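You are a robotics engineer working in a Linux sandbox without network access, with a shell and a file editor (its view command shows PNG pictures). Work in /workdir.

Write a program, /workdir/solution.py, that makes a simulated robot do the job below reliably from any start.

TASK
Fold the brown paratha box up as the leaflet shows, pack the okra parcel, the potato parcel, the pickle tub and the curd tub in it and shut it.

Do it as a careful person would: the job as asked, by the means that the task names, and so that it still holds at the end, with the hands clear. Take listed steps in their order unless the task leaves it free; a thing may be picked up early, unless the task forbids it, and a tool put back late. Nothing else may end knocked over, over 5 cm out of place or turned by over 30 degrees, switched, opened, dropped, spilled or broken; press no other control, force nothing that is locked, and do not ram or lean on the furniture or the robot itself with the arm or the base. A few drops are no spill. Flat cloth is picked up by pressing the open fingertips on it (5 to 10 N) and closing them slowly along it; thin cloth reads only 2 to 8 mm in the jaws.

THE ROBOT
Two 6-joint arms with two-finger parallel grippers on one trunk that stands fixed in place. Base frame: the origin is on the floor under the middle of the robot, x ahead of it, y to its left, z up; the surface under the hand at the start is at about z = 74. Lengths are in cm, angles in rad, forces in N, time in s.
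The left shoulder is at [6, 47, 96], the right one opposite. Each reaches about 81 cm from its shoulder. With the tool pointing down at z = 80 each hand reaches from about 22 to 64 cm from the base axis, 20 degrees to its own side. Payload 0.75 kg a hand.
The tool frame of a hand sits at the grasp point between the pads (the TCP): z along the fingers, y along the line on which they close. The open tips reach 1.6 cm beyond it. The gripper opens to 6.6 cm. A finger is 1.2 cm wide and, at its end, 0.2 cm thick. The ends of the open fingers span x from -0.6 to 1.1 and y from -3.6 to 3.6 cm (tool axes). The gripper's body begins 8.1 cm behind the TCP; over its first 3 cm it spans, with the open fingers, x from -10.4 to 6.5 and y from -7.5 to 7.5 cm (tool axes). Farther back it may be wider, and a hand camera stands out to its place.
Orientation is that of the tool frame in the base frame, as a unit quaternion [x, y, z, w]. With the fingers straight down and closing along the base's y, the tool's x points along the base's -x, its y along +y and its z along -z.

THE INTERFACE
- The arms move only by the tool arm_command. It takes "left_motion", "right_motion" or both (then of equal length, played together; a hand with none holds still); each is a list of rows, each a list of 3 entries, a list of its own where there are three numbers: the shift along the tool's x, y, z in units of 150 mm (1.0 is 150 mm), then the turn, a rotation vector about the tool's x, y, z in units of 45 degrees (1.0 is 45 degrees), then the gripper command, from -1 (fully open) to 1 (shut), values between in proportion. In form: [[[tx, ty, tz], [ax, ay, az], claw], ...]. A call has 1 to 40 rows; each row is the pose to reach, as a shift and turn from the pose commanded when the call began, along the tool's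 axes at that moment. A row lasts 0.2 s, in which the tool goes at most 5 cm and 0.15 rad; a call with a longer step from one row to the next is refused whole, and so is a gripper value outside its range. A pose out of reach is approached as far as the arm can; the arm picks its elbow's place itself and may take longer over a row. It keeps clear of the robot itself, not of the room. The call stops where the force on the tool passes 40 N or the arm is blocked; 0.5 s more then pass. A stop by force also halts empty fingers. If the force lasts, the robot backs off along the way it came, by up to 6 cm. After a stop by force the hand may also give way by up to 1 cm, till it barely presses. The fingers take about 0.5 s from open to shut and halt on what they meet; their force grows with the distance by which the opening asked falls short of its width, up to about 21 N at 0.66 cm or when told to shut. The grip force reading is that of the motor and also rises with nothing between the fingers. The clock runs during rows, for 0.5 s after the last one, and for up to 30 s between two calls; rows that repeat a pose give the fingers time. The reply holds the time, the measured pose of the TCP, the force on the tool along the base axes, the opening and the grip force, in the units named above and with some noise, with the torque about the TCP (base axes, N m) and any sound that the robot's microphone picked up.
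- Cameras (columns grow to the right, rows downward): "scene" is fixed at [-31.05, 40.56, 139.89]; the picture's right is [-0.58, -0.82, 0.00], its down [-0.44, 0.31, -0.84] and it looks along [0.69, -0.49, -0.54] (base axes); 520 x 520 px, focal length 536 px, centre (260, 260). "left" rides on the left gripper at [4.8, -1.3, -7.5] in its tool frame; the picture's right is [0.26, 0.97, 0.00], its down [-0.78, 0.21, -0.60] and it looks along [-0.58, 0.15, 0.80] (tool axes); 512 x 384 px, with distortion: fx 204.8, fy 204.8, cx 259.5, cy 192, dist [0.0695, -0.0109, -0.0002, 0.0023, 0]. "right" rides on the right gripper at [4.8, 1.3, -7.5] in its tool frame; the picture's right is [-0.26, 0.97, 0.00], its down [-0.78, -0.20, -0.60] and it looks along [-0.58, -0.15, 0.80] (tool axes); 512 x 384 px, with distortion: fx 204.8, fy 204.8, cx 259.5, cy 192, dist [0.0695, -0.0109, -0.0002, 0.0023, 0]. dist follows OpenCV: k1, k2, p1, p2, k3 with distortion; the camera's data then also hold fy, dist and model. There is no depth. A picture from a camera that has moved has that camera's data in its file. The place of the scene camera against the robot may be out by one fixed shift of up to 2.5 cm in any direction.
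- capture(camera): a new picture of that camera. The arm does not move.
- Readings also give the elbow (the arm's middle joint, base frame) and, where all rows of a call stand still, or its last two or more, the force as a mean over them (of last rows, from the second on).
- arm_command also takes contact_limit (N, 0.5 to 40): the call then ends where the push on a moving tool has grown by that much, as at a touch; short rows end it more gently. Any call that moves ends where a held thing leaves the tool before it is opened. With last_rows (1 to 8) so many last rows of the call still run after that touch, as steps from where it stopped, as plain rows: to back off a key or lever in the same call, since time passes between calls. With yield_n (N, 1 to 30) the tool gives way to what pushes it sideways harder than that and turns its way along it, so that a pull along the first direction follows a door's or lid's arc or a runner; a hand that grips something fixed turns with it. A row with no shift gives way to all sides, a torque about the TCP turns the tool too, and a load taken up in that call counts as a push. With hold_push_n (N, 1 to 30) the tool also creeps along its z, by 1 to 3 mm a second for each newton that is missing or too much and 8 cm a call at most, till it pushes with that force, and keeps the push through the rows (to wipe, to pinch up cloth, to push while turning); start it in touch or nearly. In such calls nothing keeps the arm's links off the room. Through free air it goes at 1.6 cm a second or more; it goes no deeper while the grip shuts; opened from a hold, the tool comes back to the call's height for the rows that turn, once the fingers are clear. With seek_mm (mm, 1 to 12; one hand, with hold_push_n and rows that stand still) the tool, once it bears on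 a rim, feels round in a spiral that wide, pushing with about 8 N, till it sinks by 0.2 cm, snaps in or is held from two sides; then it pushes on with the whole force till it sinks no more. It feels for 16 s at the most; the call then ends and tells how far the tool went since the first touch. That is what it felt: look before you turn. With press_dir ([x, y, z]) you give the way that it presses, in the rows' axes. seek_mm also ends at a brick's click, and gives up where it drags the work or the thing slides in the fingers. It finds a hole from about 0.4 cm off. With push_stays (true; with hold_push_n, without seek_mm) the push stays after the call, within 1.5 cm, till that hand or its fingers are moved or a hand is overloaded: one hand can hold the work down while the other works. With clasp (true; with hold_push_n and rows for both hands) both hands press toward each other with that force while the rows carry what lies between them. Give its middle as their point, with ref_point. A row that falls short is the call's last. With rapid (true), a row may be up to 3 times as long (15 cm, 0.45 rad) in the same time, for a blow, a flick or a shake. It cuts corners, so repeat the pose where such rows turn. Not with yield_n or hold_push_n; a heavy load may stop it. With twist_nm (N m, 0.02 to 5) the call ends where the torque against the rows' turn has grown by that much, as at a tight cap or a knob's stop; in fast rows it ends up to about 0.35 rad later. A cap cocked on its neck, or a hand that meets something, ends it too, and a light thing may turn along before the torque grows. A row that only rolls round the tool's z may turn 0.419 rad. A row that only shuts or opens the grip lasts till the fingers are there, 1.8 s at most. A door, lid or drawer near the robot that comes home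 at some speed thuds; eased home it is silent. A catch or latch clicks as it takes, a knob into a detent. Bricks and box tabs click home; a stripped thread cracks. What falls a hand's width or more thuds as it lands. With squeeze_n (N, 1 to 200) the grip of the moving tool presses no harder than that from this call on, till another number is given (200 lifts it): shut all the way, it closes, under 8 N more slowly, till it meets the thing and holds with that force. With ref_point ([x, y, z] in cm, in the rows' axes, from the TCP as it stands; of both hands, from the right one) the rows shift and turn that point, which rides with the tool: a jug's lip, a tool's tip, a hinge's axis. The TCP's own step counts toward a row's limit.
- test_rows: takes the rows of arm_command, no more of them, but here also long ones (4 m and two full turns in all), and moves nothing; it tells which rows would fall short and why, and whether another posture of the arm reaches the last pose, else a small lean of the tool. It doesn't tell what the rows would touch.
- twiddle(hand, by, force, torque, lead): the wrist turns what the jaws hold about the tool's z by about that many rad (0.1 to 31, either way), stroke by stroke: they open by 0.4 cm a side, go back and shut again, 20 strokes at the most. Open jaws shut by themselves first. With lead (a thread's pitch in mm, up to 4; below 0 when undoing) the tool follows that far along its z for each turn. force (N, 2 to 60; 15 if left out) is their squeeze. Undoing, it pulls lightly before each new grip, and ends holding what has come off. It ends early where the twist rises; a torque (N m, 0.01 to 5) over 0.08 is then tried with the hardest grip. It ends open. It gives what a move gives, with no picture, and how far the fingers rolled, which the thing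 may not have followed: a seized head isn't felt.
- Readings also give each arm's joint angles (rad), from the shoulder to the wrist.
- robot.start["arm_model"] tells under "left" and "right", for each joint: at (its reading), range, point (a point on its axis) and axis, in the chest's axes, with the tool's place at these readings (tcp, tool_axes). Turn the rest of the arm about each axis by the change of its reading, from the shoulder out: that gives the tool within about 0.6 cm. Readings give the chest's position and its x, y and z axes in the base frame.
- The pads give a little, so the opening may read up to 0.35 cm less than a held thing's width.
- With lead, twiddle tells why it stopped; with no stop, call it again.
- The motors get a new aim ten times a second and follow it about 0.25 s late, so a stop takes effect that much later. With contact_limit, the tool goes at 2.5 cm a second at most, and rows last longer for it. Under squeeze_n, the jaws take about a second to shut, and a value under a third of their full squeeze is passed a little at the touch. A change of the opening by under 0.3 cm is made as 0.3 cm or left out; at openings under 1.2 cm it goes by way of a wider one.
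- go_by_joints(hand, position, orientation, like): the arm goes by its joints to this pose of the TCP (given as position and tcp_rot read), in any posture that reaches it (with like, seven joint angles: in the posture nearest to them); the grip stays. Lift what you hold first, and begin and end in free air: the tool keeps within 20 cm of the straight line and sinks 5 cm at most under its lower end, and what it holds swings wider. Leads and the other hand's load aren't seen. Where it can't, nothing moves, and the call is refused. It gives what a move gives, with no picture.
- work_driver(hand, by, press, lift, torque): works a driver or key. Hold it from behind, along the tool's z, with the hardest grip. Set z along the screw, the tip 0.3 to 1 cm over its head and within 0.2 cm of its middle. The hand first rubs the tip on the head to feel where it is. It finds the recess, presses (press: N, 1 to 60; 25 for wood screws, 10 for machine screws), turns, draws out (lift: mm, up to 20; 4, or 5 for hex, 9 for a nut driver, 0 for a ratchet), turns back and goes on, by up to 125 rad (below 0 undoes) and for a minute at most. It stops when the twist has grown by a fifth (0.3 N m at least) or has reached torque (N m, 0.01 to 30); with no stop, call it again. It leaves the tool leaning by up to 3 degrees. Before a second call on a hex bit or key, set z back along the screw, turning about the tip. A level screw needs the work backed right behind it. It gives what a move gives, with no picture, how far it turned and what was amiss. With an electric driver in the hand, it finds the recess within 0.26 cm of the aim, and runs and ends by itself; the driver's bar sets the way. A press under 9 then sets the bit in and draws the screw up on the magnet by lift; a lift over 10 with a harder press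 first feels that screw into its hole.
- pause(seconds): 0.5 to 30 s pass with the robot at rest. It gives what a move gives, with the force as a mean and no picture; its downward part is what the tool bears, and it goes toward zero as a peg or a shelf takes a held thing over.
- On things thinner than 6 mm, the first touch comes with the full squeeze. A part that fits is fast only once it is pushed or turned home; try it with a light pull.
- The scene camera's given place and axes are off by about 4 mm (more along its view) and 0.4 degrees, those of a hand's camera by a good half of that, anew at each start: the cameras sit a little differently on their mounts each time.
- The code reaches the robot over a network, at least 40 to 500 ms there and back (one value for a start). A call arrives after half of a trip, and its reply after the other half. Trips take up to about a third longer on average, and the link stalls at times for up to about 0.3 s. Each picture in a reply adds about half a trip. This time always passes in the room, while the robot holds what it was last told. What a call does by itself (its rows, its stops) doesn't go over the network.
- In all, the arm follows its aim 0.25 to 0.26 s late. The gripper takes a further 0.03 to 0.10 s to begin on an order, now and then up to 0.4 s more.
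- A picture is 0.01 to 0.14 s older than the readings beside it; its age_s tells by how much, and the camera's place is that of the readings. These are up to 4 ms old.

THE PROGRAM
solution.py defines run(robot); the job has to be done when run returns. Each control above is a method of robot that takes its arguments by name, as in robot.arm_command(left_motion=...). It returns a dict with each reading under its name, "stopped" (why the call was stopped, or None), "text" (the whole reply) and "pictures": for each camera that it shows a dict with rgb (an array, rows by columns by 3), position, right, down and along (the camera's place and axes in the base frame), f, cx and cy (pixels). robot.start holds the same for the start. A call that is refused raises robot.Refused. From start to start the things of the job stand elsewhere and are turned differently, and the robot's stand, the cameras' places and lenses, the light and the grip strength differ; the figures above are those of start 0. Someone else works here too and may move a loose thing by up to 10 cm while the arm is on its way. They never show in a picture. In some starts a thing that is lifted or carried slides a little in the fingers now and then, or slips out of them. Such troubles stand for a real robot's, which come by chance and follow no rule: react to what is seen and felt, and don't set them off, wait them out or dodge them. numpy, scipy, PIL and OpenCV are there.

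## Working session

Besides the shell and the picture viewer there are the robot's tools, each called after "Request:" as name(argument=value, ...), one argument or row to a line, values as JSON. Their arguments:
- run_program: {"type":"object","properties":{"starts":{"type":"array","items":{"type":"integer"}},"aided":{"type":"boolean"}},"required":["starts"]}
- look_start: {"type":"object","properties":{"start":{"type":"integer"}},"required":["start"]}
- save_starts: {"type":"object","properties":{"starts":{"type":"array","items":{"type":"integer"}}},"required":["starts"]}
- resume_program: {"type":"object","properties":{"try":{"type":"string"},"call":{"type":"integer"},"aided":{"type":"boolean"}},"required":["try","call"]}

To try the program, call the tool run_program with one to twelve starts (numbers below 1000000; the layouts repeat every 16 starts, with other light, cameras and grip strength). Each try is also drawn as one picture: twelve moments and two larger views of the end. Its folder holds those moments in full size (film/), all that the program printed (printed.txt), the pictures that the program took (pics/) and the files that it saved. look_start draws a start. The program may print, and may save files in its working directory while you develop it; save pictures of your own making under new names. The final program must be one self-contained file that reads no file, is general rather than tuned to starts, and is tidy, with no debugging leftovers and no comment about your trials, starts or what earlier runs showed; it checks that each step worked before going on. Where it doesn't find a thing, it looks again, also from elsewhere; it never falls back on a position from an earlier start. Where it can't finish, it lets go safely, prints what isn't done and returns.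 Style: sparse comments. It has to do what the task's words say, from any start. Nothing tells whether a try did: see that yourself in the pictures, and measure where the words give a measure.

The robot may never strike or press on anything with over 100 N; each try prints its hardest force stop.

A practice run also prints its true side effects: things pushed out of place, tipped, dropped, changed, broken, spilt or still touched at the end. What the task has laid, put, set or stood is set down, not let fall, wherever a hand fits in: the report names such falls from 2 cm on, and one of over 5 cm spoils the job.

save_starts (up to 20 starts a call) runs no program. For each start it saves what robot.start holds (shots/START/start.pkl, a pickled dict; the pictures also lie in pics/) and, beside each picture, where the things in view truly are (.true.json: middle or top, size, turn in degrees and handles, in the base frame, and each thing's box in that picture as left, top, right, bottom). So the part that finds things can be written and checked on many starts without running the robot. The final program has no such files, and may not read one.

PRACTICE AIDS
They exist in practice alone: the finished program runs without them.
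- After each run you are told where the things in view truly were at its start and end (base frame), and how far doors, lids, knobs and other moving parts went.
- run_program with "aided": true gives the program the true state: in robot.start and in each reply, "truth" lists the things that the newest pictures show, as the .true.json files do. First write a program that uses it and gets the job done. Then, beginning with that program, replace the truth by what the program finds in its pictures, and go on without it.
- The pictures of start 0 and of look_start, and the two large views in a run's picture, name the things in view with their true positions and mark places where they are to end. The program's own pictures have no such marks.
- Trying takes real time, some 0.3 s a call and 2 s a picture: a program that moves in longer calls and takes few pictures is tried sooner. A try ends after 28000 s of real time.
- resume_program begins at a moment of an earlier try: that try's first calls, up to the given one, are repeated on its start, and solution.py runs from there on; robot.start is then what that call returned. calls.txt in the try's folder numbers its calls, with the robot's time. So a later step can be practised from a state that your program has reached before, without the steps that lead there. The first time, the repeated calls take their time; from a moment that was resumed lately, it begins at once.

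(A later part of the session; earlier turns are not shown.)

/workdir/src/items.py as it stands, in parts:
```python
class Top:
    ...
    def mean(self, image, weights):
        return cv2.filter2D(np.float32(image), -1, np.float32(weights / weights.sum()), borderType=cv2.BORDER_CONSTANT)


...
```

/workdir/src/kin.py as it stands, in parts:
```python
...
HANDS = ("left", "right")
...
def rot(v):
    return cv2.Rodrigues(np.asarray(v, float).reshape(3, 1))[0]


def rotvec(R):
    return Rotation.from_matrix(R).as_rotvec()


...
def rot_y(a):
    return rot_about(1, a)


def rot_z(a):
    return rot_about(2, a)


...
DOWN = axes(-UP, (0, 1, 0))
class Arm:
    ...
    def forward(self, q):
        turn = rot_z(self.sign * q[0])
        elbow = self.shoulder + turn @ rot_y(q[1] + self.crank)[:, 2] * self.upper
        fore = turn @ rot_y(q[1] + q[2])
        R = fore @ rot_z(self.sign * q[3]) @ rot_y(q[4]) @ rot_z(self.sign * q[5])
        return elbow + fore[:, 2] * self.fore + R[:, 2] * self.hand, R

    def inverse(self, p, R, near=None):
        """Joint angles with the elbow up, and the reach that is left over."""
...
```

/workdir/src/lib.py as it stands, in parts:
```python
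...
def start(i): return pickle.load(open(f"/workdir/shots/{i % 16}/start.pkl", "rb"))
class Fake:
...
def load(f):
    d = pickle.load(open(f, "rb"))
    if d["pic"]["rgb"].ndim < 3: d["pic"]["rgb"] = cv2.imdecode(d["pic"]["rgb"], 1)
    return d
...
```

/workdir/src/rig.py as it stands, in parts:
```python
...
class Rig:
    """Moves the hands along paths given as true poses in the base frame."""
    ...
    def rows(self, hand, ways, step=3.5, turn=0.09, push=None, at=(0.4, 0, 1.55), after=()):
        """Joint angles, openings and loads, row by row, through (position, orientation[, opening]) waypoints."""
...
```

```bash
cd /workdir/src; cat > f1.py <<'EOF'
from lib import *
np.set_printoptions(precision=0, suppress=True, linewidth=200)
i=int(sys.argv[1]); out=pickle.load(open(glob.glob(f"/workdir/runs/06[67]_start{i}/fid.pkl")[0],"rb"))
for k,(h,tag,t,q,p,F,T,tm) in enumerate(out):
    if tag=="fly":
        a,b=out[k+1],out[k+2]; s=np.sign(a[1][1])
        print(h[0],p,"fly",1e3*(t-q),"fric",1e3*((b[2]-b[3])-(a[2]-a[3]))/2*s,"sag",1e3*((b[2]-b[3])+(a[2]-a[3]))/2)
    elif tag in("wait","step") and k<16: print("   ",tag,1e3*(t-q)*s)
EOF
python3 f1.py 0; python3 f1.py 2 | grep fly | cut -c1-20,55-; python3 f1.py 6 | grep fly | cut -c1-20,55-
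```

```text
r [ 28. -45.  90.] fly [  0.  -9.  -2. -22.  14.  10.] fric [3. 5. 7. 4. 4. 3.] sag [ -2.   2.  -9. -20.  13.   6.]
    wait [ -0.   2.  -2. -20.  16.  12.]
    step [ -5.  -5.  -7. -26.   8.  11.]
    step [ -6. -10. -12. -22.   7.   8.]
    step [ -2. -10. -17. -20.   6.   4.]
    step [ -6. -11. -18. -24.   6.   8.]
    step [ -5. -11. -16. -26.   4.  11.]
    step [  2.  -9. -14. -18.   8.   0.]
    step [ -3. -12. -14. -24.   6.   7.]
    step [ -5.  -5. -14. -23.  11.   9.]
r [ 42. -45.  88.] fly [  2.   0. -14. -42.  -6.  39.] fric [ 2. 10. 10.  1.  8.  6.] sag [  0.  -7. -12. -38.   3.  31.]
r [ 28. -30.  90.] fly [  1.  14. -19. -12.  20.  10.] fric [-2.  9.  5.  3.  9.  7.] sag [ -1.  -2.  -5. -10.   9.   6.]
r [ 42. -30.  88.] fly [ -3.  10. -10. -14.  -2.  -1.] fric [ 3. 14.  8.  6.  4.  6.] sag [  1.  -4.  -5. -13.   4.   9.]
r [ 28. -15.  90.] fly [ 1.  9. -6. -6.  5.  6.] fric [ 2. 16. 11.  5.  7.  0.] sag [-1. -5.  0.  1.  6.  1.]
r [ 42. -15.  88.] fly [ 3.  4. -2. -3.  2. 10.] fric [ 3. 12. 15.  6. 11. -1.] sag [ 3. -0. -8. -6.  5.  4.]
r [28.  0. 90.] fly [-0. -1.  6.  8.  1. -8.] fric [ 0. 20. 13.  4.  7.  2.] sag [  2. -14.  11.   2.  -3.   1.]
r [42. -0. 87.] fly [  4. -25.  13.   2.  -9.  -4.] fric [ 1. 14.  3.  4.  8.  1.] sag [ 2. -6. -3. -3. -1.  4.]
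r [28. 12. 90.] fly [-0. -0. -2.  3. -5.  2.] fric [ 0. 19.  9.  5.  6.  4.] sag [ -1. -12.   8.   8.  -6.  -6.]
r [42. 12. 88.] fly [  7.   6. -16.  -3.   0.   5.] fric [-2. 23. 21.  5. -1.  6.] sag [  3. -12.  -4.  -5.   6.   7.]
l [28. 35. 90.] fly [ 4.  9. 11.  2. -1.  8.] fric [ 7. 12.  9.  3.  7.  5.] sag [-3. -6.  5. -1. -4. -2.]
l [42. 35. 88.] fly [  0.   5. -15.   2.   3.   2.] fric [ 1. 13.  5.  4.  6. -1.] sag [ -0. -10.   2.  -7.  -2.   6.]
l [28. 20. 90.] fly [ 4.  4. -8.  3.  7.  8.] fric [ 4. 14.  8.  4.  5.  4.] sag [ 1. -9.  2.  4. -2.  1.]
l [42. 20. 88.] fly [ 2.  8.  4.  1. -9. -4.] fric [ 3. 14.  9.  4.  3.  9.] sag [ 3. -6. -1.  3. -3.  3.]
l [28.  5. 90.] fly [  3.   6. -14.  10.   7.   5.] fric [ 2. 18. 11.  5.  7.  3.] sag [ 0. -9. -3.  9.  0. -0.]
l [42.  5. 88.] fly [ -7.   2.  14.  14.  -9. -18.] fric [ 1. 15. 12.  6.  8.  3.] sag [  1. -13.   3.   6.  -6.  -1.]
l [28. -5. 90.] fly [  1.   4.  -3.  26.  -2. -15.] fric [ 0. 14.  1. -1. -1. -2.] sag [ -1. -10.   3.  18.  -9. -11.]
l [42. -5. 88.] fly [  5.   1.   8.   8. -26.   2.] fric [ 1. 18. 14.  7.  8. -1.] sag [  0. -12.   5.  11. -11.  -6.]
l [ 28. -10.  90.] fly [ -1.   7. -21.   6.  10.   7.] fric [-0. 14.  5.  2.  5.  5.] sag [  4. -17.  -2.   8.  -5.   6.]
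l [ 42. -10.  88.] fly [ -0. -21.  30.   8. -28.  -9.] fric [-1. 10. 20.  4. 12.  4.] sag [ -3. -25.  16.   9. -19.  -3.]
r [ 28. -45.  90.] f[ 3. 11.  6.  1.  8.  7.] sag [-2.  1. -1. -5. -1.  2.]
r [ 42. -45.  88.] f fric [3. 8. 7. 1. 5. 2.] sag [  1.  -3.  -0. -11.  -8.   9.]
r [ 28. -30.  90.] f[ 2. 11.  7.  3.  3.  6.] sag [ 3. -1. -1.  1. -3.  2.]
r [ 42. -30.  88.] f[ 3. 15.  7.  4.  3.  5.] sag [ -1. -11.   5.   1.  -6.  -1.]
r [ 28. -15.  90.] f[ 2. 14.  3.  2.  1.  6.] sag [ -1. -15.   8.   8.  -6.   1.]
r [ 42. -15.  88.] f[ 1. 16.  6.  2.  2.  3.] sag [  1. -11.   3.   2.  -5.   4.]
r [28. -0. 90.] fly . 15.  3.  2.  1.  7.] sag [  2. -23.  17.   7. -12.  -6.]
r [42. -0. 86.] fly ic [-0. 17. 10.  4.  0.  2.] sag [  1. -17.   7.  11.  -3.  -7.]
r [28. 12. 90.] fly . 19. 12. -2. -0. 12.] sag [  1. -18.   4.  13.  -6.  -4.]
r [42. 11. 88.] fly ic [-3. 20. 13.  8. -1. 11.] sag [  3. -20.   1.   6.  -6.  -0.]
l [28. 35. 90.] fly ic [ 4. 10.  7.  3.  5.  6.] sag [  5.   3.  -1. -10.   6.  13.]
l [42. 35. 88.] fly ic [ 3. 11.  4.  1. 12.  3.] sag [  3.  -3.  -2. -18.  -3.  14.]
l [28. 20. 90.] fly ic [ 4. 11.  8.  5.  3.  0.] sag [ 2. -1.  0. -2.  2.  3.]
l [42. 20. 89.] fly ic [ 0. 10.  7.  4.  1.  2.] sag [  0.  -2.  -1. -10.   2.   3.]
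l [28.  5. 90.] fly ic [ 0. 18. 13.  2.  8. -1.] sag [-0. -3. -3. -1.  2.  2.]
l [42.  5. 89.] fly . 15.  7.  5.  4. -0.] sag [ 0. -2. -3. -5. -0.  7.]
l [28. -5. 90.] fly ic [ 2. 14.  5.  6.  4.  9.] sag [-1. -3. -3.  8.  1. -2.]
l [42. -5. 88.] fly ic [-2. 20. 13.  1.  9.  3.] sag [-2. -6. -3.  3. -1. -1.]
l [ 27. -10.  90.] f fric [-3. 18.  8.  2.  4.  2.] sag [ -0. -12.   4.   4.  -8.  -0.]
l [ 42. -10.  88.] f fric [-3. 17.  5.  2. -1.  4.] sag [-1. -3. -7.  3.  1. -3.]
r [ 28. -44.  90.] f fric [3. 8. 7. 5. 5. 3.] sag [ -0.  -2.  -7. -18.   8.   7.]
r [ 41. -45.  88.] f fric [ 2. 12. 10.  4.  8.  1.] sag [  0. -10.  -7. -35.  -4.  24.]
r [ 28. -30.  90.] f fric [ 3. 11.  7.  3.  5.  0.] sag [ 2. -6. -1. -9.  3.  8.]
r [ 42. -30.  88.] f fric [ 3. 15. 11.  5.  5.  2.] sag [ -1. -10.   2. -10.  -2.   3.]
r [ 28. -15.  90.] f fric [ 0. 12.  6.  5.  4.  1.] sag [ 1. -5.  2. -3.  0.  1.]
r [ 42. -15.  88.] f fric [-0. 16.  6.  2.  4.  6.] sag [ 1. -5. -1. -7.  1.  5.]
r [28. -0. 90.] fly ic [-0. 20. 13.  4.  9.  4.] sag [  2. -11.   4.   2.  -2.  -2.]
r [42. -0. 87.] fly ic [ 1. 15.  6.  6.  8.  0.] sag [  2. -15.   6.  -4.  -6.  -0.]
r [28. 12. 90.] fly . 15.  3.  5.  7.  3.] sag [  1. -14.   7.   5.  -4.  -3.]
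r [42. 12. 88.] fly . 13. -5.  4. 11.  3.] sag [  3. -19.   9.  -6.  -2.   4.]
l [28. 35. 90.] fly . 12. 10.  5.  7.  4.] sag [-1. -0.  1. -1.  2. -4.]
l [42. 35. 88.] fly . 12.  7.  1.  7.  2.] sag [-0. -2. -1. -4. -0.  3.]
l [28. 20. 90.] fly ic [ 5. 13. 10.  4.  2.  2.] sag [-0. -6.  1.  7. -0. -4.]
l [42. 20. 89.] fly ic [ 0. 14.  9.  7.  6.  0.] sag [-2. -6. -1.  3. -3. -2.]
l [28.  5. 90.] fly . 14.  7.  2.  4.  0.] sag [ 1. -8.  1.  8. -0. -4.]
l [42.  5. 88.] fly ic [ 0. 15.  7. -0.  3.  5.] sag [-0. -9. -0.  7. -1. -1.]
l [28. -5. 90.] fly ic [ 0. 13.  4.  3.  2.  2.] sag [  1. -14.   4.  13.  -3.  -6.]
l [42. -5. 88.] fly . 17.  9.  4.  5.  2.] sag [ -1. -13.   2.  11.  -4.  -5.]
l [ 28. -10.  90.] f[-2. 15.  4.  4.  2.  3.] sag [ -1. -23.  16.  14. -12.   1.]
l [ 42. -10.  88.] f fric [-1. 21.  0.  3. -2.  3.] sag [ -1. -15.   1.  12.  -3.  -5.]
```

```bash
cd /workdir/src; cat > f2.py <<'EOF'
from lib import *
np.set_printoptions(precision=2, suppress=True, linewidth=200)
i=int(sys.argv[1]); out=pickle.load(open(glob.glob(f"/workdir/runs/06[67]_start{i}/fid.pkl")[0],"rb"))
rig=Rig(Fake(i))
E=[]
for k,(h,tag,t,q,p,F,T,tm) in enumerate(out):
    arm=rig.arms[h]; E.append(arm.forward(q)[0]-p)
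    if 14<k<42: print(h[0],tag if isinstance(tag,str) else "back",arm.forward(t)[0]-p,arm.forward(q)[0]-p,np.round(1e3*(t-q)),F,T)
print(np.std(E,0),np.mean(E,0))
EOF
python3 f2.py 0; python3 - <<'EOF'
import pickle
s=pickle.load(open("/workdir/shots/0/start.pkl","rb")); print(s["text"])
EOF
```

```text
r fly [ 0.29 -0.07  0.11] [ 0.03 -0.    0.05] [  1.  14. -19. -12.  20.  10.] [-3.4 -2.2 -0.9] [ 0.07 -0.1  -0.05]
r back [-0.24 -0.36 -0.11] [-0.   -0.02 -0.02] [-2.  7.  0. -7. 18. -1.] [-0.4  1.1  1. ] [ 0.   -0.14 -0.04]
r back [0.42 0.   0.42] [-0.03  0.02 -0.01] [  1. -11. -10. -14.   1.  13.] [ 0.  -1.  -2.4] [-0.03  0.17 -0.02]
r fly [ 0.38 -0.26 -0.24] [-0.03  0.   -0.01] [ -3.  10. -10. -14.  -2.  -1.] [-4.9 -1.4 -0.3] [0.   0.16 0.03]
r back [ 0.29 -0.07 -0.08] [0.04 0.02 0.01] [ -1.  10. -13.  -7.   8.   4.] [-4.6 -2.1 -0.1] [-0.04 -0.2  -0.04]
r back [ 0.01 -0.17  0.52] [-0.05  0.03 -0.05] [  4. -18.   4. -19.  -0.  15.] [ 6.2  2.5 -0.5] [-0.01  0.14  0.02]
r fly [ 0.13 -0.05 -0.19] [ 0.03 -0.02 -0.03] [ 1.  9. -6. -6.  5.  6.] [-2.4 -5.  -0.1] [ 0.16 -0.04  0.01]
r back [-0.08 -0.19  0.6 ] [-0.   -0.02 -0.02] [  2. -21.  11.  -4.  -1.   1.] [ 3.3  6.4 -1. ] [-0.08  0.11 -0.04]
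r back [ 0.   -0.02 -0.06] [-0.01 -0.    0.04] [ -3.  11. -11.   6.  13.   1.] [-2.4 -4.3 -0.1] [ 0.12 -0.12  0.07]
r fly [-0.07  0.09 -0.08] [-0.    0.04  0.05] [ 3.  4. -2. -3.  2. 10.] [-0.6  0.8  0.8] [-0.15  0.07  0.01]
r back [-0.19 -0.14 -0.81] [-0.02 -0.01 -0.05] [  5.  12.   7. -12.  -5.   5.] [1.2 0.3 1.8] [-0.08  0.14 -0.05]
r back [0.35 0.32 1.18] [-0.03 -0.01 -0.04] [  0. -12. -23.  -0.  16.   3.] [-0.4 -0.5 -2.6] [ 0.04 -0.14  0.05]
r wait [0.34 0.26 1.04] [-0.03 -0.02 -0.03] [  0. -10. -21.  -2.  14.   3.] [ 0.   0.7 -3.8] [ 0.08 -0.12  0.01]
r step [0.21 0.31 0.59] [ 0.03  0.03 -0.  ] [  5.  -5. -12.  -9.   5.  -1.] [-1.6 -1.2 -2.1] [ 0.03 -0.01  0.03]
r step [0.08 0.19 0.18] [-0.02  0.03  0.02] [ 4.  1. -7. -8.  1.  2.] [-0.6  0.6 -0.6] [0.02 0.02 0.02]
r step [-0.09  0.08 -0.21] [ 0.01 -0.02  0.  ] [ 6.  6. -2. -8.  1.  3.] [0.7 0.3 0.5] [-0.07  0.15 -0.03]
r step [-0.18 -0.14 -0.53] [ 0.02 -0.02  0.01] [ 4. 11.  1. -7.  5. -1.] [1.6 1.6 2.7] [-0.02  0.13 -0.06]
r step [-0.15 -0.08 -0.65] [-0.03  0.04  0.02] [ 2. 13.  2. -6. -1. -3.] [0.2 0.7 2.2] [-0.05  0.1  -0.05]
r step [-0.1  -0.09 -0.59] [-0.   -0.04 -0.08] [ 3. 14. -5. -6.  6. -6.] [0.9 0.5 1.9] [-0.06  0.14 -0.03]
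r step [-0.17 -0.06 -0.5 ] [-0.06  0.    0.01] [ 3. 11.  0. -6.  0.  1.] [-0.7 -0.7  0.7] [-0.05  0.08 -0.05]
r step [-0.21 -0.16 -0.61] [ 0.    0.01 -0.  ] [ 3. 12.  2. -6.  4. -4.] [0.  0.5 2.4] [-0.1   0.13 -0.05]
r fly [-0.22 -0.02 -0.04] [-0.02  0.03  0.02] [-0. -1.  6.  8.  1. -8.] [-3.9 -7.8 -0.9] [ 0.1  -0.09 -0.01]
r back [-0.12 -0.01 -0.2 ] [0.01 0.   0.05] [ 3.  6. -2. -2.  4. -1.] [-4.8 -7.4 -0.3] [ 0.15 -0.04 -0.01]
r back [-0.24 -0.05  1.  ] [ 0.02 -0.02 -0.07] [  2. -33.  24.   6. -10.   3.] [ 5.7 10.2 -0.5] [-0.14  0.03  0.06]
r wait [-0.21 -0.04  1.04] [0.05 0.02 0.03] [  2. -29.  19.   5.  -4.   1.] [ 6.3  9.3 -0.1] [-0.12  0.02  0.05]
r step [-0.2  -0.09  0.89] [-0.03  0.07  0.  ] [  1. -24.  14.   2.   2.  -5.] [ 4.4  6.7 -1.9] [ 0.1  -0.02 -0.07]
r step [-0.29 -0.09  0.77] [ 0.03 -0.    0.04] [  5. -17.   7.  -0.   8.  -4.] [ 3.8  6.4 -0.9] [ 0.11 -0.01 -0.06]
[0.03 0.03 0.03] [-0.01  0.    0.  ]
time: 0.0
left_position: [37.03, 28.42, 101.13]
left_tcp_rot: [0.0, 1.0, 0.004, -0.007]
left_ft_force: [1.1, -0.2, 0.7]
left_torque: [0.02, 0.03, -0.05]
left_finger_gap: 6.59
left_finger_force: 0.0
left_joint angles: [0.539, 0.031, 0.0, 1.696, 0.002, 1.429, 0.538]
left_elbow: [11.9, 43.49, 125.8]
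right_position: [34.81, -5.49, 100.68]
right_tcp_rot: [-0.003, 1.0, -0.006, -0.005]
right_ft_force: [-0.5, -0.1, -0.4]
right_torque: [-0.02, -0.01, -0.05]
right_finger_gap: 6.59
right_finger_force: 0.0
right_joint angles: [0.963, 0.559, 0.0, 0.934, 0.002, 1.667, 0.956]
right_elbow: [18.01, -29.8, 118.28]
chest position: [-0.0, -0.01, 95.99]
chest axes: [[1.0, 0.0004, 0.0], [-0.0004, 1.0, 0.0], [0.0, 0.0, 1.0]]
```

```bash
cd /workdir/src; cat > f3.py <<'EOF'
from lib import *
np.set_printoptions(precision=1, suppress=True, linewidth=200)
def grav(arm,q):
    # lever arms (cm) of elbow, wrist, hand point for joints 2,3,(4),5
    def pts(q):
        p,R=arm.forward(q); w=p-R[:,2]*arm.hand
        e=arm.shoulder+rot_z(arm.sign*q[0])@rot_y(q[1]+arm.crank)[:,2]*arm.upper
        return np.array([e[2],w[2],(p-R[:,2]*10-R[:,0]*1.5)[2]])
    z0=pts(q); return np.array([(pts(q+d)-z0)/1e-5 for d in 1e-5*np.eye(6)])@np.array([0.8,0.6,0.8])/100
for i in (0,2,5,6,7,10,13):
    out=pickle.load(open(glob.glob(f"/workdir/runs/06[67]_start{i}/fid.pkl")[0],"rb")); rig=Rig(Fake(i))
    for hand in HANDS:
        arm=rig.arms[hand]; rows=[]
        for k,(h,tag,t,q,p,F,T,tm) in enumerate(out):
            if h==hand and tag=="fly":
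                a,b=out[k+1],out[k+2]; s=np.sign(a[1][1])
                rows.append((t,1e3*((b[2]-b[3])-(a[2]-a[3]))/2*s,1e3*((b[2]-b[3])+(a[2]-a[3]))/2,grav(arm,t)))
        T,Fr,S,G=map(np.array,zip(*rows))
        def model(x):
            o=[]
            for t,g in zip(T,G):
                p,R=arm.forward(t); W=rot(x[3:6]/1e3); p0=rig.aim[hand][0]
                o.append(1e3*(t-arm.inverse(p0+W@(p-p0)+x[:3]/10,W@R,t)[0])+g*(0,x[6],x[7],x[8],x[8],0))
            return np.array(o)
        fit=least_squares(lambda x:np.r_[(model(x)-S).ravel(),x/30],np.zeros(9))
        r0=rotvec(DOWN@rig.aim[hand][1].T)*1e3
        print(i,hand[0],"off",fit.x[:6],"toDOWN",r0,"sag",fit.x[6:],"res",(model(fit.x)-S).std(0),"fric",Fr.mean(0),"j2",np.polyfit(-G[:,1],Fr[:,1],1),"j3",np.polyfit(-G[:,2],Fr[:,2],1))
print(G)
EOF
python3 f3.py
```

```text
0 l off [  1.6  -0.7   5.6  -7.5 -14.7  -2.3] toDOWN [ -5.7 -13.4   0.7] sag [21.7 23.9 86.4] res [2.2 2.6 3.2 2.5 3.  4. ] fric [ 1.7 14.   9.5  3.6  6.   3. ] j2 [ 2.3 12.1] j3 [36.1 -5.1]
0 r off [ -0.1   0.3   7.8  17.8 -10.1  -2.2] toDOWN [ 13.9 -12.2  -7.2] sag [22.3 10.6 34.6] res [2.5 2.4 5.  2.5 4.  3.5] fric [ 1.1 14.1 10.2  4.2  6.3  3.3] j2 [20.  -1.2] j3 [48.  -8.5]
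2 l off [ -0.8   0.8  10.8 -18.  -11.1   0.1] toDOWN [-15.2 -10.3   4. ] sag [28.5  0.8 85.4] res [1.3 2.9 2.5 2.6 2.9 2.7] fric [ 0.6 14.2  7.6  3.2  4.7  2.7] j2 [16.3  0.8] j3 [9.6 3.8]
2 r off [  0.   -0.3   5.3   7.2 -12.3  -0.6] toDOWN [ 5.9 -9.8 -2. ] sag [28.  11.  -0.5] res [1.8 2.2 4.9 2.  2.2 2.9] fric [ 1.1 14.5  7.3  2.3  2.4  6. ] j2 [13.2  4.3] j3 [ 47.7 -11.3]
5 l off [  0.2  -0.5  10.1 -18.1 -11.9   2.8] toDOWN [-12.1 -12.8   4.9] sag [25.3 18.2  6.8] res [1.8 4.2 7.  1.5 3.5 1.6] fric [ 1.9 13.6  9.5  4.2  4.9  5. ] j2 [ 3.3 10.9] j3 [2.4 8.6]
5 r off [  1.3   0.7   5.3   9.5 -13.6   0.6] toDOWN [ 10.1 -11.6  -5. ] sag [ 21.1  22.6 -51. ] res [1.8 3.6 5.9 2.2 4.8 3.1] fric [ 0.7 14.4  8.5  3.9  4.5  3. ] j2 [16.2  1.9] j3 [0.5 8.4]
6 l off [  0.1  -0.    6.5  -7.8 -13.4   1.8] toDOWN [ -9.4 -13.4   5. ] sag [25.4  6.5 41.3] res [1.1 2.1 3.7 1.7 2.9 2.2] fric [ 0.7 14.6  6.8  3.1  3.5  2.3] j2 [9.9 6.5] j3 [-54.4  28.8]
6 r off [-0.  -0.5  6.6 16.6 -8.7 -0.7] toDOWN [15.2 -8.6 -5. ] sag [23.2 14.1 34.9] res [1.6 1.9 2.2 2.3 2.1 2.8] fric [ 0.8 13.8  6.3  4.2  6.4  2.1] j2 [9.  6.9] j3 [-60.   29.6]
7 l off [  0.9  -1.5   9.5 -18.1 -15.6   1. ] toDOWN [-13.9 -10.4   5. ] sag [22.9 24.7 42.4] res [1.2 1.6 2.7 1.8 2.5 2. ] fric [ 0.8 14.9  6.1  3.9  3.5  2.2] j2 [17.3  0.6] j3 [-26.4  16.8]
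7 r off [  1.5   1.3   8.2  18.6 -16.5  -3.4] toDOWN [11.9 -9.8 -7. ] sag [23.7 31.8 62.9] res [1.4 2.1 3.1 2.  1.3 2. ] fric [ 1.1 13.7  8.4  4.2  5.7  2.9] j2 [12.3  4.3] j3 [-10.3  12.4]
10 l off [  0.8  -0.6   8.5 -13.9 -13.4   1.6] toDOWN [-10.7 -11.1   5. ] sag [23.8 16.5 56.4] res [1.4 2.7 3.1 1.7 2.3 2.3] fric [ 0.1 14.5  8.5  3.6  5.2  2.1] j2 [11.5  5. ] j3 [18.5  1.1]
10 r off [  0.7   0.1   6.6  12.7 -15.   -2.5] toDOWN [  9.2 -13.7  -6.9] sag [22.8 18.8 96.1] res [1.6 3.  5.1 1.2 3.6 2.1] fric [ 1.3 13.2  7.   3.1  4.   3. ] j2 [10.8  4.9] j3 [-0.8  7.3]
13 l off [ -0.    0.3   5.9  -7.  -16.1   1.4] toDOWN [ -6.7 -12.7   4. ] sag [25.7 13.1 77.7] res [1.  1.1 1.5 1.7 1.6 1.9] fric [ 0.7 15.7  6.9  4.1  3.4  4. ] j2 [18.3  0.7] j3 [12.4  1.9]
13 r off [  0.4   0.2   8.2  19.5 -10.9   1.5] toDOWN [15.2 -8.4 -3. ] sag [21.3 24.6 44.3] res [0.6 1.4 2.2 1.3 2.2 2.3] fric [ 0.7 13.5  7.3  3.6  4.2  3.8] j2 [13.5  3.1] j3 [-27.1  17.9]
[[ 0.  -0.3 -0.4 -0.  -0.   0. ]
 [ 0.  -0.5 -0.4  0.  -0.  -0. ]
 [ 0.  -0.5 -0.3  0.   0.   0. ]
 [ 0.  -0.7 -0.4  0.   0.  -0. ]
 [ 0.  -0.8 -0.4 -0.   0.   0. ]
 [ 0.  -0.8 -0.4 -0.   0.  -0. ]
 [ 0.  -1.  -0.4  0.   0.  -0. ]
 [ 0.  -1.  -0.4  0.  -0.  -0. ]
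 [ 0.  -1.  -0.4  0.  -0.  -0. ]
 [ 0.  -1.1 -0.5  0.  -0.  -0. ]]
```

```bash
cd /workdir/src; cat > f4.py <<'EOF'
from lib import *
np.set_printoptions(precision=2, suppress=True, linewidth=200)
def grav(arm,q):
    def pts(q):
        p,R=arm.forward(q); w=p-R[:,2]*arm.hand
        e=arm.shoulder+rot_z(arm.sign*q[0])@rot_y(q[1]+arm.crank)[:,2]*arm.upper
        return np.array([e[2],w[2],(p-R[:,2]*10-R[:,0]*1.5)[2],p[2],(p-R[:,0]*10)[2]])
    z0=pts(q); return np.array([(pts(q+d)-z0)/1e-5 for d in 1e-5*np.eye(6)])/100
def torques(arm,q,F,T):
    p,R=arm.forward(q); mv=[arm.forward(q+d) for d in 1e-5*np.eye(6)]
    return np.array([F@(p1-p)/100+T@rotvec(R1@R.T) for p1,R1 in mv])/1e-5
A=[]
for i in (0,2,5,6,7,10,13):
    out=pickle.load(open(glob.glob(f"/workdir/runs/06[67]_start{i}/fid.pkl")[0],"rb")); rig=Rig(Fake(i))
    for hand in HANDS:
        arm=rig.arms[hand]; p0,R0=rig.aim[hand]; W=DOWN@R0.T; pc=p0+(0,0,0.7); rows=[]
        for k,(h,tag,t,q,p,F,T,tm) in enumerate(out):
            if h!=hand: continue
            p1,R1=arm.forward(t); c=arm.inverse(pc+W@(p1-p0),W@R1,t)[0]
            rows.append((1e3*(c-q),torques(arm,q,F,T),grav(arm,q),q))
        D,TQ,G,Q=map(np.array,zip(*rows)); A.append((D,TQ,G,Q))
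        s=""
        for j in range(6):
            X=np.c_[TQ[:,j],G[:,j,:3]@(0.8,0.6,0.8),np.ones(len(D))]; x=np.linalg.lstsq(X,D[:,j],rcond=None)[0]
            s+=" | K%.0f sd %.1f>%.1f"%(-1e3/x[0],D[:,j].std(),(X@x-D[:,j]).std())
        print(i,hand[0],s)
D,TQ,G,Q=(np.concatenate(v) for v in zip(*A))
for j in range(6):
    X=np.c_[TQ[:,j],G[:,j],np.ones(len(D))]; x=np.linalg.lstsq(X,D[:,j],rcond=1e-4)[0]; print(j,x,(X@x-D[:,j]).std(),TQ[:,j].std())
EOF
python3 f4.py
```

```text
0 l  | K3926 sd 3.9>3.9 | K168 sd 13.6>12.2 | K276 sd 10.4>8.8 | K305 sd 5.2>4.0 | K-845 sd 8.8>7.3 | K14 sd 6.2>5.5
0 r  | K1243 sd 2.9>2.9 | K1258 sd 13.1>12.8 | K187 sd 9.8>6.0 | K153 sd 5.2>5.1 | K-3283 sd 6.7>6.5 | K16 sd 5.2>4.9
2 l  | K2065 sd 3.6>3.6 | K196 sd 13.6>12.5 | K179 sd 9.4>5.0 | K290 sd 6.3>4.1 | K-331 sd 7.1>6.2 | K73 sd 7.0>5.1
2 r  | K543 sd 3.0>3.0 | K148 sd 12.8>12.0 | K202 sd 7.8>5.0 | K-140 sd 4.1>4.0 | K-834 sd 5.0>4.8 | K8 sd 7.4>6.3
5 l  | K671 sd 3.8>3.8 | K160 sd 13.9>12.2 | K204 sd 11.8>9.6 | K934 sd 5.2>4.4 | K-2002 sd 8.0>7.2 | K18 sd 7.0>5.8
5 r  | K-1341 sd 3.5>3.5 | K205 sd 13.3>12.6 | K295 sd 8.9>7.7 | K65 sd 4.9>4.6 | K993 sd 6.8>6.7 | K32 sd 5.6>5.5
6 l  | K1668 sd 3.3>3.3 | K176 sd 13.6>12.1 | K246 sd 7.6>4.8 | K87 sd 4.9>3.9 | K-571 sd 5.7>4.9 | K-6400 sd 4.8>4.5
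6 r  | K946 sd 3.1>3.0 | K-7608 sd 12.4>12.2 | K242 sd 8.3>5.7 | K109 sd 4.5>4.3 | K-9967 sd 6.2>5.9 | K27 sd 4.9>4.7
7 l  | K1190 sd 3.5>3.5 | K157 sd 13.8>11.5 | K295 sd 7.7>6.0 | K-828 sd 5.4>4.1 | K-723 sd 6.2>5.0 | K23 sd 4.7>3.7
7 r  | K-1047 sd 2.7>2.7 | K474 sd 12.3>11.9 | K201 sd 8.7>4.9 | K55 sd 4.9>4.3 | K-727 sd 6.9>6.4 | K37 sd 4.7>4.6
10 l  | K1053 sd 3.5>3.4 | K108 sd 14.0>11.7 | K168 sd 9.5>6.0 | K231 sd 5.1>4.1 | K-282 sd 6.7>5.4 | K54 sd 4.5>3.9
10 r  | K309 sd 3.1>3.0 | K-2586 sd 11.3>11.1 | K257 sd 7.8>5.6 | K-959 sd 3.8>3.7 | K1144 sd 6.3>5.4 | K14 sd 5.2>4.7
13 l  | K469 sd 3.0>2.9 | K106 sd 13.7>11.7 | K197 sd 7.5>3.9 | K429 sd 5.2>4.4 | K-409 sd 5.8>4.8 | K61 sd 4.6>4.6
13 r  | K1374 sd 2.9>2.9 | K176 sd 12.5>11.6 | K218 sd 7.4>4.5 | K2181 sd 4.2>4.1 | K-1376 sd 5.2>4.9 | K25 sd 5.2>5.0
0 [-0.54  0.    0.    0.    0.    0.    0.49] 3.4188323178241995 0.3410427444451766
1 [ -4.95 104.24 -79.12 -29.16  19.    25.44 -24.44] 12.311524701239094 0.6341916964315361
2 [ -4.54   0.    15.09  10.54  15.78 -16.84   1.68] 7.033599400879168 1.3427703308861045
3 [-3.86  0.    0.   18.04 50.81  1.91 -1.6 ] 4.815774310401451 0.1166146935084284
4 [ 0.99  0.    0.   11.99 29.47 11.27  2.2 ] 6.795803300369633 0.9404168184123601
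5 [-35.82   0.     0.     7.7    0.    51.33   4.61] 5.6221102030387735 0.031362858294535
```

```bash
cd /workdir/src; cat > f5.py <<'EOF'
from lib import *
np.set_printoptions(precision=1, suppress=True, linewidth=200)
def grav(arm,q):
    def pts(q):
        p,R=arm.forward(q); w=p-R[:,2]*arm.hand
        e=arm.shoulder+rot_z(arm.sign*q[0])@rot_y(q[1]+arm.crank)[:,2]*arm.upper
        return np.array([e[2],w[2],p[2],(p-R[:,0]*10)[2]])
    z0=pts(q); g=np.array([(pts(q+d)-z0)/1e-5 for d in 1e-5*np.eye(6)])/100
    g[:,3]-=g[:,2]; g[:,2]-=g[:,1]; g[:,1]-=g[:,0]
    return g
S=[];ST=[]
for i in (0,2,5,6,7,10,13):
    out=pickle.load(open(glob.glob(f"/workdir/runs/06[67]_start{i}/fid.pkl")[0],"rb")); rig=Rig(Fake(i))
    for hand in HANDS:
        arm=rig.arms[hand]; p0,R0=rig.aim[hand]; W=DOWN@R0.T; pc=p0+(0,0,0.7)
        def d(o):
            p1,R1=arm.forward(o[2]); return 1e3*(arm.inverse(pc+W@(p1-p0),W@R1,o[2])[0]-o[3])
        for k,o in enumerate(out):
            if o[0]==hand and o[1]=="fly":
                s=np.sign(out[k+1][1][1]); S.append((grav(arm,o[3]),(d(out[k+1])+d(out[k+2]))/2,(d(out[k+2])-d(out[k+1]))/2*s))
                if k+3<len(out) and out[k+3][1]=="wait": ST.append((grav(arm,o[3]),np.array([d(v) for v in out[k+3:k+12]]),s))
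G,D,F=map(np.array,zip(*S)); co=[]
for j in range(6):
    x=np.linalg.lstsq(G[:,j],D[:,j],rcond=1e-3)[0]; co.append(x); print(j,x,(G[:,j]@x-D[:,j]).std(),(G[:,j]@x).mean(),(G[:,j]@x).std())
dr=lambda g:np.array([g[j]@co[j] for j in range(6)])
L=np.array([(-(v-dr(g))*s) for g,v,s in ST]); print(L.mean(0)); print(L.std(0))
DR=np.array([dr(g) for g,v,s in ST])
for j in (1,2,3,4): print(j,np.polyfit(np.abs(DR[:,j]),L[:,-2:,j].mean(1),1), np.polyfit(np.abs(np.array([dr(g) for g in G])[:,j]),F[:,j],1))
EOF
python3 f5.py
```

```text
0 [0. 0. 0. 0.] 1.7328708082770667 0.0 0.0
1 [22.6 56.4 13.4  9.7] 3.638898718677123 -20.272363263811382 3.2925946254259517
2 [  0.   18.5  14.4 -26. ] 5.8488755607661345 -3.8213136420556304 1.663422925419894
3 [ 0.   0.   8.3 12.4] 3.807988077349751 -0.3331089329461339 0.602406033485304
4 [ 0.  -0.  26.9 -0.8] 5.320121059755853 -0.3174061833709395 1.6037143283248136
5 [  0.    0.    0.  -31.1] 3.8612808336208997 0.11999637537359961 0.8317161197812071
[[ -1.3 -12.5  -6.9  -2.1  -4.8  -3.4]
 [  2.9  -7.   -1.1   2.2   0.1   1.6]
 [  3.6  -1.8   3.2   2.6   2.2   2.7]
 [  3.6   2.7   5.6   3.8   2.    2.8]
 [  3.2   6.5   6.6   3.    1.4   2.3]
 [  3.8   9.6   6.5   3.5   1.3   1.5]
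 [  3.6  11.7   6.3   3.3   1.6   2.6]
 [  3.5  13.    6.9   3.    1.9   1.6]
 [  3.3  12.6   7.1   2.6   2.3   2.3]]
[[2.5 5.4 5.7 3.9 6.  6.2]
 [2.3 5.3 5.3 4.  4.7 6.6]
 [2.1 5.3 4.4 4.1 4.9 6.6]
 [2.2 4.7 4.2 4.3 5.1 7.3]
 [2.  4.2 3.7 4.1 5.2 6.7]
 [1.9 3.8 4.1 4.2 5.9 7.1]
 [2.  4.5 3.7 3.7 5.4 5.5]
 [1.9 4.5 4.1 3.5 5.8 6.5]
 [2.  4.6 3.9 4.2 5.8 6.4]]
1 [ 0.8 -2.3] [ 0.8 -2. ]
2 [-0.5  8.8] [0.1 7.3]
3 [0.8 2.3] [0.4 3.4]
4 [ 3.1 -1.2] [-0.5  5.3]
```

```bash
cd /workdir/src; grep -h "^CK [56]" ../runs/065_start{4,0,8,11,2,5}/log.txt | cut -c1-20 | tr '\n' ' '; echo; ./lg.py 65 4 408 470 fw,wt,iw,lfe,rfe,ls,rs | cut -c1-140 | head -64
```

```text
CK 5 call 403 t 824  CK 6 call 467 t 940  CK 5 call 365 t 570  CK 6 call 457 t 689  CK 5 call 378 t 608  CK 6 call 574 t 870  CK 5 call 346 t 520  CK 6 call 461 t 666  CK 5 call 317 t 608  CK 6 call 473 t 895  CK 5 call 349 t 539  CK 6 call 484 t 724  
408 r1 9.8,-0.2,3.1 e-0.0,0.1,0.1 F-0,0,2 g4.97/0  | 46.1,-32.7 -4 fw=27 iw=88 lfe=71 ls=69 rfe=76 rs=78 wt=2
409 r2 9.0,-0.4,3.0 e0.1,-0.1,-0.1 F8,2,1 g0.07/31  | 46.3,-32.9 -2 fw=6 iw=88 lfe=71 ls=90 rfe=76 rs=78 wt=1
410 r3 9.0,-0.4,3.0 e0.0,-0.1,-0.0 F7,2,0 g0.07/31  | 46.2,-32.9 -2 fw=6 iw=88 lfe=71 ls=90 rfe=76 rs=78 wt=1
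411 r12 9.3,-0.5,3.0 e0.5,-0.1,-0.1 F4,4,1 g0.07/31  | 37.9,-17.0 -30 fw=5 iw=88 lfe=71 ls=90 rfe=76 rs=78 wt=1
412 r1 9.3,-0.4,3.0 e-0.1,0.0,-0.0 F5,6,-1 g0.07/31  | 37.5,-16.6 -31 fw=6 iw=88 lfe=71 ls=90 rfe=76 rs=78 wt=1
413 r3 9.0,-0.3,3.0 e-0.5,0.2,-0.1 F2,4,-2 g4.97/0  | 37.4,-16.5 -31 fw=15 iw=88 lfe=71 ls=83 rfe=76 rs=78 wt=1
414 r2 8.7,-0.6,9.6 e-0.8,-0.1,-0.5 F-1,0,-1 g4.97/0  | 37.4,-16.5 -31 fw=15 iw=88 lfe=71 ls=83 rfe=76 rs=78 wt=1
415 r28 0.8,-8.6,16.3 e-0.5,-0.1,-0.2 F1,4,0 g6.48/0  | 37.4,-16.5 -31 fw=15 lfe=71 ls=83 rfe=76 rs=78
SEE 416 r share 0.76 [ 37.04 -17.05] -32 err [-0.36 -0.55] -1.0 fw=27/15 ls=83/83 rs=96/78
417 r5 0.9,-8.5,2.5 e-0.4,0.1,-0.0 F0,0,2 g3.06/0  | 37.4,-16.5 -31 fw=15 lfe=71 ls=83 rfe=76 rs=78
418 r1 1.5,-8.6,2.5 e0.2,-0.1,-0.1 F-2,-3,1 g3.06/0  | 37.4,-16.5 -31 fw=15 lfe=71 ls=83 rfe=76 rs=78
419 r2 1.6,-8.7,1.6 e0.2,-0.1,-0.2 F-1,-2,6 g3.06/0  | 37.4,-16.5 -31 fw=15 lfe=71 ls=83 rfe=76 rs=78
420 r2 1.6,-8.7,1.5 e0.2,-0.1,-0.2 F-0,-3,24 g3.06/0  | 37.4,-16.5 -31 fw=15 lfe=71 ls=83 rfe=76 rs=78
421 l10 -4.8,22.0,20.6 e-0.1,-0.4,-0.4 F-7,-0,-1 g6.59/0  | 37.4,-16.5 -31 fw=15 iw=88 lfe=71 ls=83 rs=78
SEE 422 l share 0.92 [ 36.98 -16.84] -31 err [-0.42 -0.34] 0.2 fw=15/15 rs=97/78
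423 l8 -1.7,16.9,9.2 e-0.1,-0.2,-0.5 F0,0,2 g6.59/0  | 37.4,-16.5 -31 fw=15 iw=88 lfe=71 ls=83 rfe=76 rs=78 wt=1
424 l4 -1.5,12.8,3.5 e0.0,-0.3,-0.4 F-5,1,3 g6.59/0  | 37.4,-16.5 -31 fw=15 iw=88 lfe=71 ls=83 rfe=76 rs=78 wt=1
425 l1 -1.6,13.2,3.3 e0.0,0.0,-0.6 F7,-2,-2 g6.59/0  | 37.4,-16.5 -31 fw=15 iw=88 lfe=71 ls=83 rfe=76 rs=78 wt=1
426 l1 -1.8,13.2,3.5 e-0.2,0.1,-0.4 F7,-2,-4 g6.59/0  | 37.4,-16.5 -31 fw=15 iw=88 lfe=71 ls=83 rfe=76 rs=78 wt=1
427 l1 -1.7,13.3,3.6 e-0.1,0.1,-0.3 F5,-2,-4 g6.59/0  | 37.4,-16.5 -31 fw=15 iw=88 lfe=71 ls=83 rfe=76 rs=78 wt=1
428 l6 -1.6,12.4,5.2 e-0.0,0.4,0.1 F1,-1,-4 g6.59/0  | 37.4,-16.5 -31 fw=27 iw=88 lfe=71 ls=82 rfe=76 rs=78 wt=1
429 l6 -1.5,11.1,6.7 e0.0,0.8,-0.1 F1,0,-4 g6.59/0  | 37.4,-16.5 -31 fw=47 iw=88 lfe=76 ls=76 rfe=77 rs=78 wt=1
430 l4 -1.5,9.8,7.7 e0.1,1.0,-0.0 F5,-1,-2 g6.59/0  | 37.4,-16.5 -31 fw=69 iw=87 lfe=83 ls=74 rfe=84 rs=78 wt=1
431 l2 -1.6,9.3,8.1 e-0.0,1.1,0.2 F0,1,0 g6.59/0  | 37.4,-16.5 -31 fw=77 iw=82 lfe=90 ls=74 rfe=87 rs=78
432 l1 -1.5,8.9,8.3 e0.0,1.0,0.5 F-6,4,2 g6.59/0  | 37.4,-16.5 -31 fw=82 iw=80 lfe=96 ls=75 rfe=88 rs=78
433 l1 -1.4,8.6,8.4 e0.1,0.9,0.8 F-7,3,2 g6.59/0  | 37.4,-16.5 -31 fw=86 iw=78 lfe=100 ls=75 rfe=91 rs=79
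434 l1 -1.2,8.5,8.4 e0.3,0.8,1.0 F-6,3,3 g6.59/0  | 37.4,-16.5 -31 fw=88 iw=78 lfe=102 ls=75 rfe=92 rs=79
435 l3 -1.0,8.7,8.1 e0.6,0.6,1.3 F1,2,1 g5.51/0  | 37.4,-16.5 -31 fw=89 iw=76 lfe=100 ls=76 rfe=90 rs=80
436 l2 -1.2,8.8,6.8 e0.3,0.6,0.9 F-3,3,4 g4.46/1  | 37.4,-16.5 -31 fw=88 iw=79 lfe=97 ls=78 rfe=89 rs=81
437 l1 -1.2,8.6,6.6 e0.4,0.4,0.9 F-6,2,5 g4.54/2  | 37.4,-16.5 -31 fw=90 iw=80 lfe=99 ls=79 rfe=91 rs=81
438 l1 -1.3,8.4,6.5 e0.4,0.3,1.1 F-5,3,6 g4.5/1  | 37.5,-16.5 -31 fw=91 iw=82 lfe=101 ls=80 rfe=92 rs=81
439 l1 -1.3,8.4,6.3 e0.4,0.1,1.3 F-7,3,7 g4.5/2  | 37.5,-16.5 -31 fw=91 iw=84 lfe=101 ls=80 rfe=93 rs=81 wt=1
440 l1 -1.4,8.4,5.9 e0.3,0.1,1.1 F-4,2,5 g4.5/2  | 37.5,-16.5 -31 fw=90 iw=92 lfe=99 ls=82 rfe=90 rs=82 wt=2
441 l2 -1.2,8.3,5.7 e0.4,-0.1,1.6 F-9,4,10 g4.5/1  | 37.5,-16.5 -31 fw=91 iw=93 lfe=100 ls=84 rfe=91 rs=82 wt=4
442 l2 -1.3,8.4,5.0 e0.3,0.0,1.5 F-4,2,7 g4.03/1  | 37.5,-16.5 -31 fw=90 iw=106 lfe=90 ls=85 rfe=90 rs=83 wt=7
443 l3 -1.3,8.5,4.4 e0.3,0.0,1.6 F-6,4,9 g3.56/3  | 37.5,-16.5 -31 fw=90 iw=114 lfe=91 ls=85 rfe=90 rs=84 wt=12
444 l3 -1.5,8.5,3.5 e0.1,-0.0,1.2 F0,1,1 g2.92/2 STOP3:held | 37.5,-16.5 -31 fw=90 iw=118 lfe=90 ls=86 rfe=90 rs=86 wt=26
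445 l1 -1.6,8.6,3.2 e0.0,0.1,0.9 F5,-2,3 g2.74/2  | 37.5,-16.5 -31 fw=90 iw=124 lfe=90 ls=87 rfe=90 rs=87 wt=25
446 l3 -1.8,8.8,3.2 e-0.2,0.1,1.1 F-3,1,-0 g1.87/1 STOP3:held | 37.5,-16.5 -31 fw=90 iw=127 lfe=90 ls=88 rfe=90 rs=88 wt=34
447 l1 -1.8,8.9,3.0 e-0.2,0.1,1.0 F-6,4,4 g1.87/2  | 37.5,-16.5 -31 fw=90 iw=128 lfe=90 ls=88 rfe=90 rs=88 wt=33
448 l3 -1.8,9.3,2.8 e-0.1,0.1,0.9 F-3,2,0 g0.83/5 STOP3:held | 37.5,-16.6 -31 fw=90 iw=126 lfe=90 ls=88 rfe=90 rs=88 wt=50
449 l1 -1.8,9.3,2.8 e-0.1,0.1,0.9 F-3,2,1 g0.83/4  | 37.5,-16.6 -31 fw=90 iw=126 lfe=90 ls=88 rfe=90 rs=88 wt=51
450 l1 -1.7,9.2,2.8 e-0.2,-0.0,0.9 F-5,3,3 g0.65/5  | 37.5,-16.5 -30 fw=90 iw=125 lfe=90 ls=88 rfe=90 rs=88 wt=54
451 l3 -1.7,9.1,3.8 e-0.2,-0.1,1.0 F-8,5,-1 g0.65/5  | 37.5,-16.5 -30 3 fw=90 iw=125 lfe=90 ls=88 rfe=90 rs=88 wt=54
452 r10 7.9,9.2,9.7 e0.3,0.6,1.9 F-5,-9,0 g0.0/23  | 37.5,-16.6 -30 2 fw=90 iw=125 lfe=90 ls=88 rfe=90 rs=88 wt=55
453 r1 7.9,9.2,8.2 e0.4,0.6,0.5 F3,5,1 g0.0/24  | 37.5,-16.6 -30 2 fw=90 iw=125 lfe=90 ls=88 rfe=90 rs=88 wt=55
454 r1 7.6,8.7,7.6 e-0.1,-0.2,-0.1 F5,11,-2 g0.0/23  | 37.2,-16.6 -31 1 fw=90 iw=125 lfe=90 ls=88 rfe=90 rs=88 wt=55
455 r1 7.5,8.8,7.6 e-0.1,-0.0,-0.2 F6,9,-2 g0.0/23  | 37.3,-16.6 -31 2 fw=90 iw=125 lfe=90 ls=88 rfe=90 rs=88 wt=55
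456 r2 7.9,8.9,6.9 e0.1,-0.0,0.1 F4,5,3 g0.0/24  | 37.1,-16.6 -31 5 fw=90 iw=125 lfe=90 ls=88 rfe=90 rs=88 wt=55
457 r2 7.9,8.9,6.9 e0.1,-0.0,0.1 F2,3,11 g0.0/23  | 37.1,-16.6 -31 5 fw=90 iw=125 lfe=90 ls=88 rfe=90 rs=88 wt=55
458 r2 7.8,8.9,6.8 e0.0,-0.0,-0.0 F5,8,22 g0.0/23  | 37.1,-16.6 -31 4 fw=90 iw=123 lfe=90 ls=88 rfe=90 rs=88 wt=57
459 r2 7.7,8.9,6.7 e-0.1,-0.1,-0.1 F-3,-3,25 g0.0/23  | 37.1,-16.6 -31 3 fw=90 iw=116 lfe=90 ls=88 rfe=90 rs=88 wt=64
460 r2 7.6,8.9,6.5 e-0.2,-0.2,-0.4 F3,6,30 g0.0/23  | 37.0,-16.6 -31 2 fw=90 iw=94 lfe=90 ls=89 rfe=90 rs=89 wt=86
461 r2 7.5,8.8,6.3 e-0.4,-0.2,-0.5 F5,10,37 g0.0/24 heard: click, click  | 37.0,-16.6 -31 fw=90 iw=92 lfe=90 ls=89 rfe=90 rs=89 wt=88
462 r3 7.6,9.1,10.7 e-0.1,-0.0,0.3 F1,-0,-3 g0.0/24  | 37.0,-16.6 -32 fw=90 iw=92 lfe=90 ls=89 rfe=90 rs=89 wt=88
463 l3 -1.8,9.3,3.4 e-0.3,-0.2,0.6 F2,-1,-0 g3.02/0  | 37.0,-16.6 -32 fw=90 iw=92 lfe=90 ls=89 rfe=90 rs=89 wt=87
464 l3 -1.9,10.0,13.2 e-0.4,0.2,0.4 F8,-4,-2 g3.02/0  | 37.0,-16.6 -32 fw=90 iw=92 lfe=90 ls=89 rfe=90 rs=89 wt=87
465 l14 -35.8,42.1,27.8 e-0.9,-0.5,-0.1 F4,2,0 g6.52/0  | 37.0,-16.6 -32 fw=90 iw=92 lfe=90 ls=89 rfe=90 rs=89 wt=87
466 r8 1.7,-8.8,16.6 e-0.1,-0.7,0.0 F1,5,-0 g6.52/0  | 37.0,-16.6 -32 fw=90 iw=92 lfe=90 ls=89 rs=89 wt=87
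SEE 467 r share 1.00 [ 36.55 -17.06] -33 err [-0.45 -0.46] -0.6 fw=90/90
PLAN 467 fold the left lid wing here (0, 2) slack -2.0 room 1.1 -> [ 50. -14. -40.11] (0, 0, -1)
468 r26 -1.8,-1.2,17.8 e-0.0,-1.0,0.2 F-2,-5,-2 g6.52/0  | 37.0,-16.6 -32 fw=90 iw=92 lfe=90 ls=89 rfe=90 rs=89 wt=87
SEE 469 r share 0.99 [ 36.22 -17.09] -32 err [-0.78 -0.49] 0.3
470 r6 -9.3,-1.0,3.4 e0.7,-0.6,0.4 F-0,1,2 g4.97/0  | 37.0,-16.6 -32 fw=90 iw=92 lfe=90 ls=89 rfe=90 rs=89 wt=87
```

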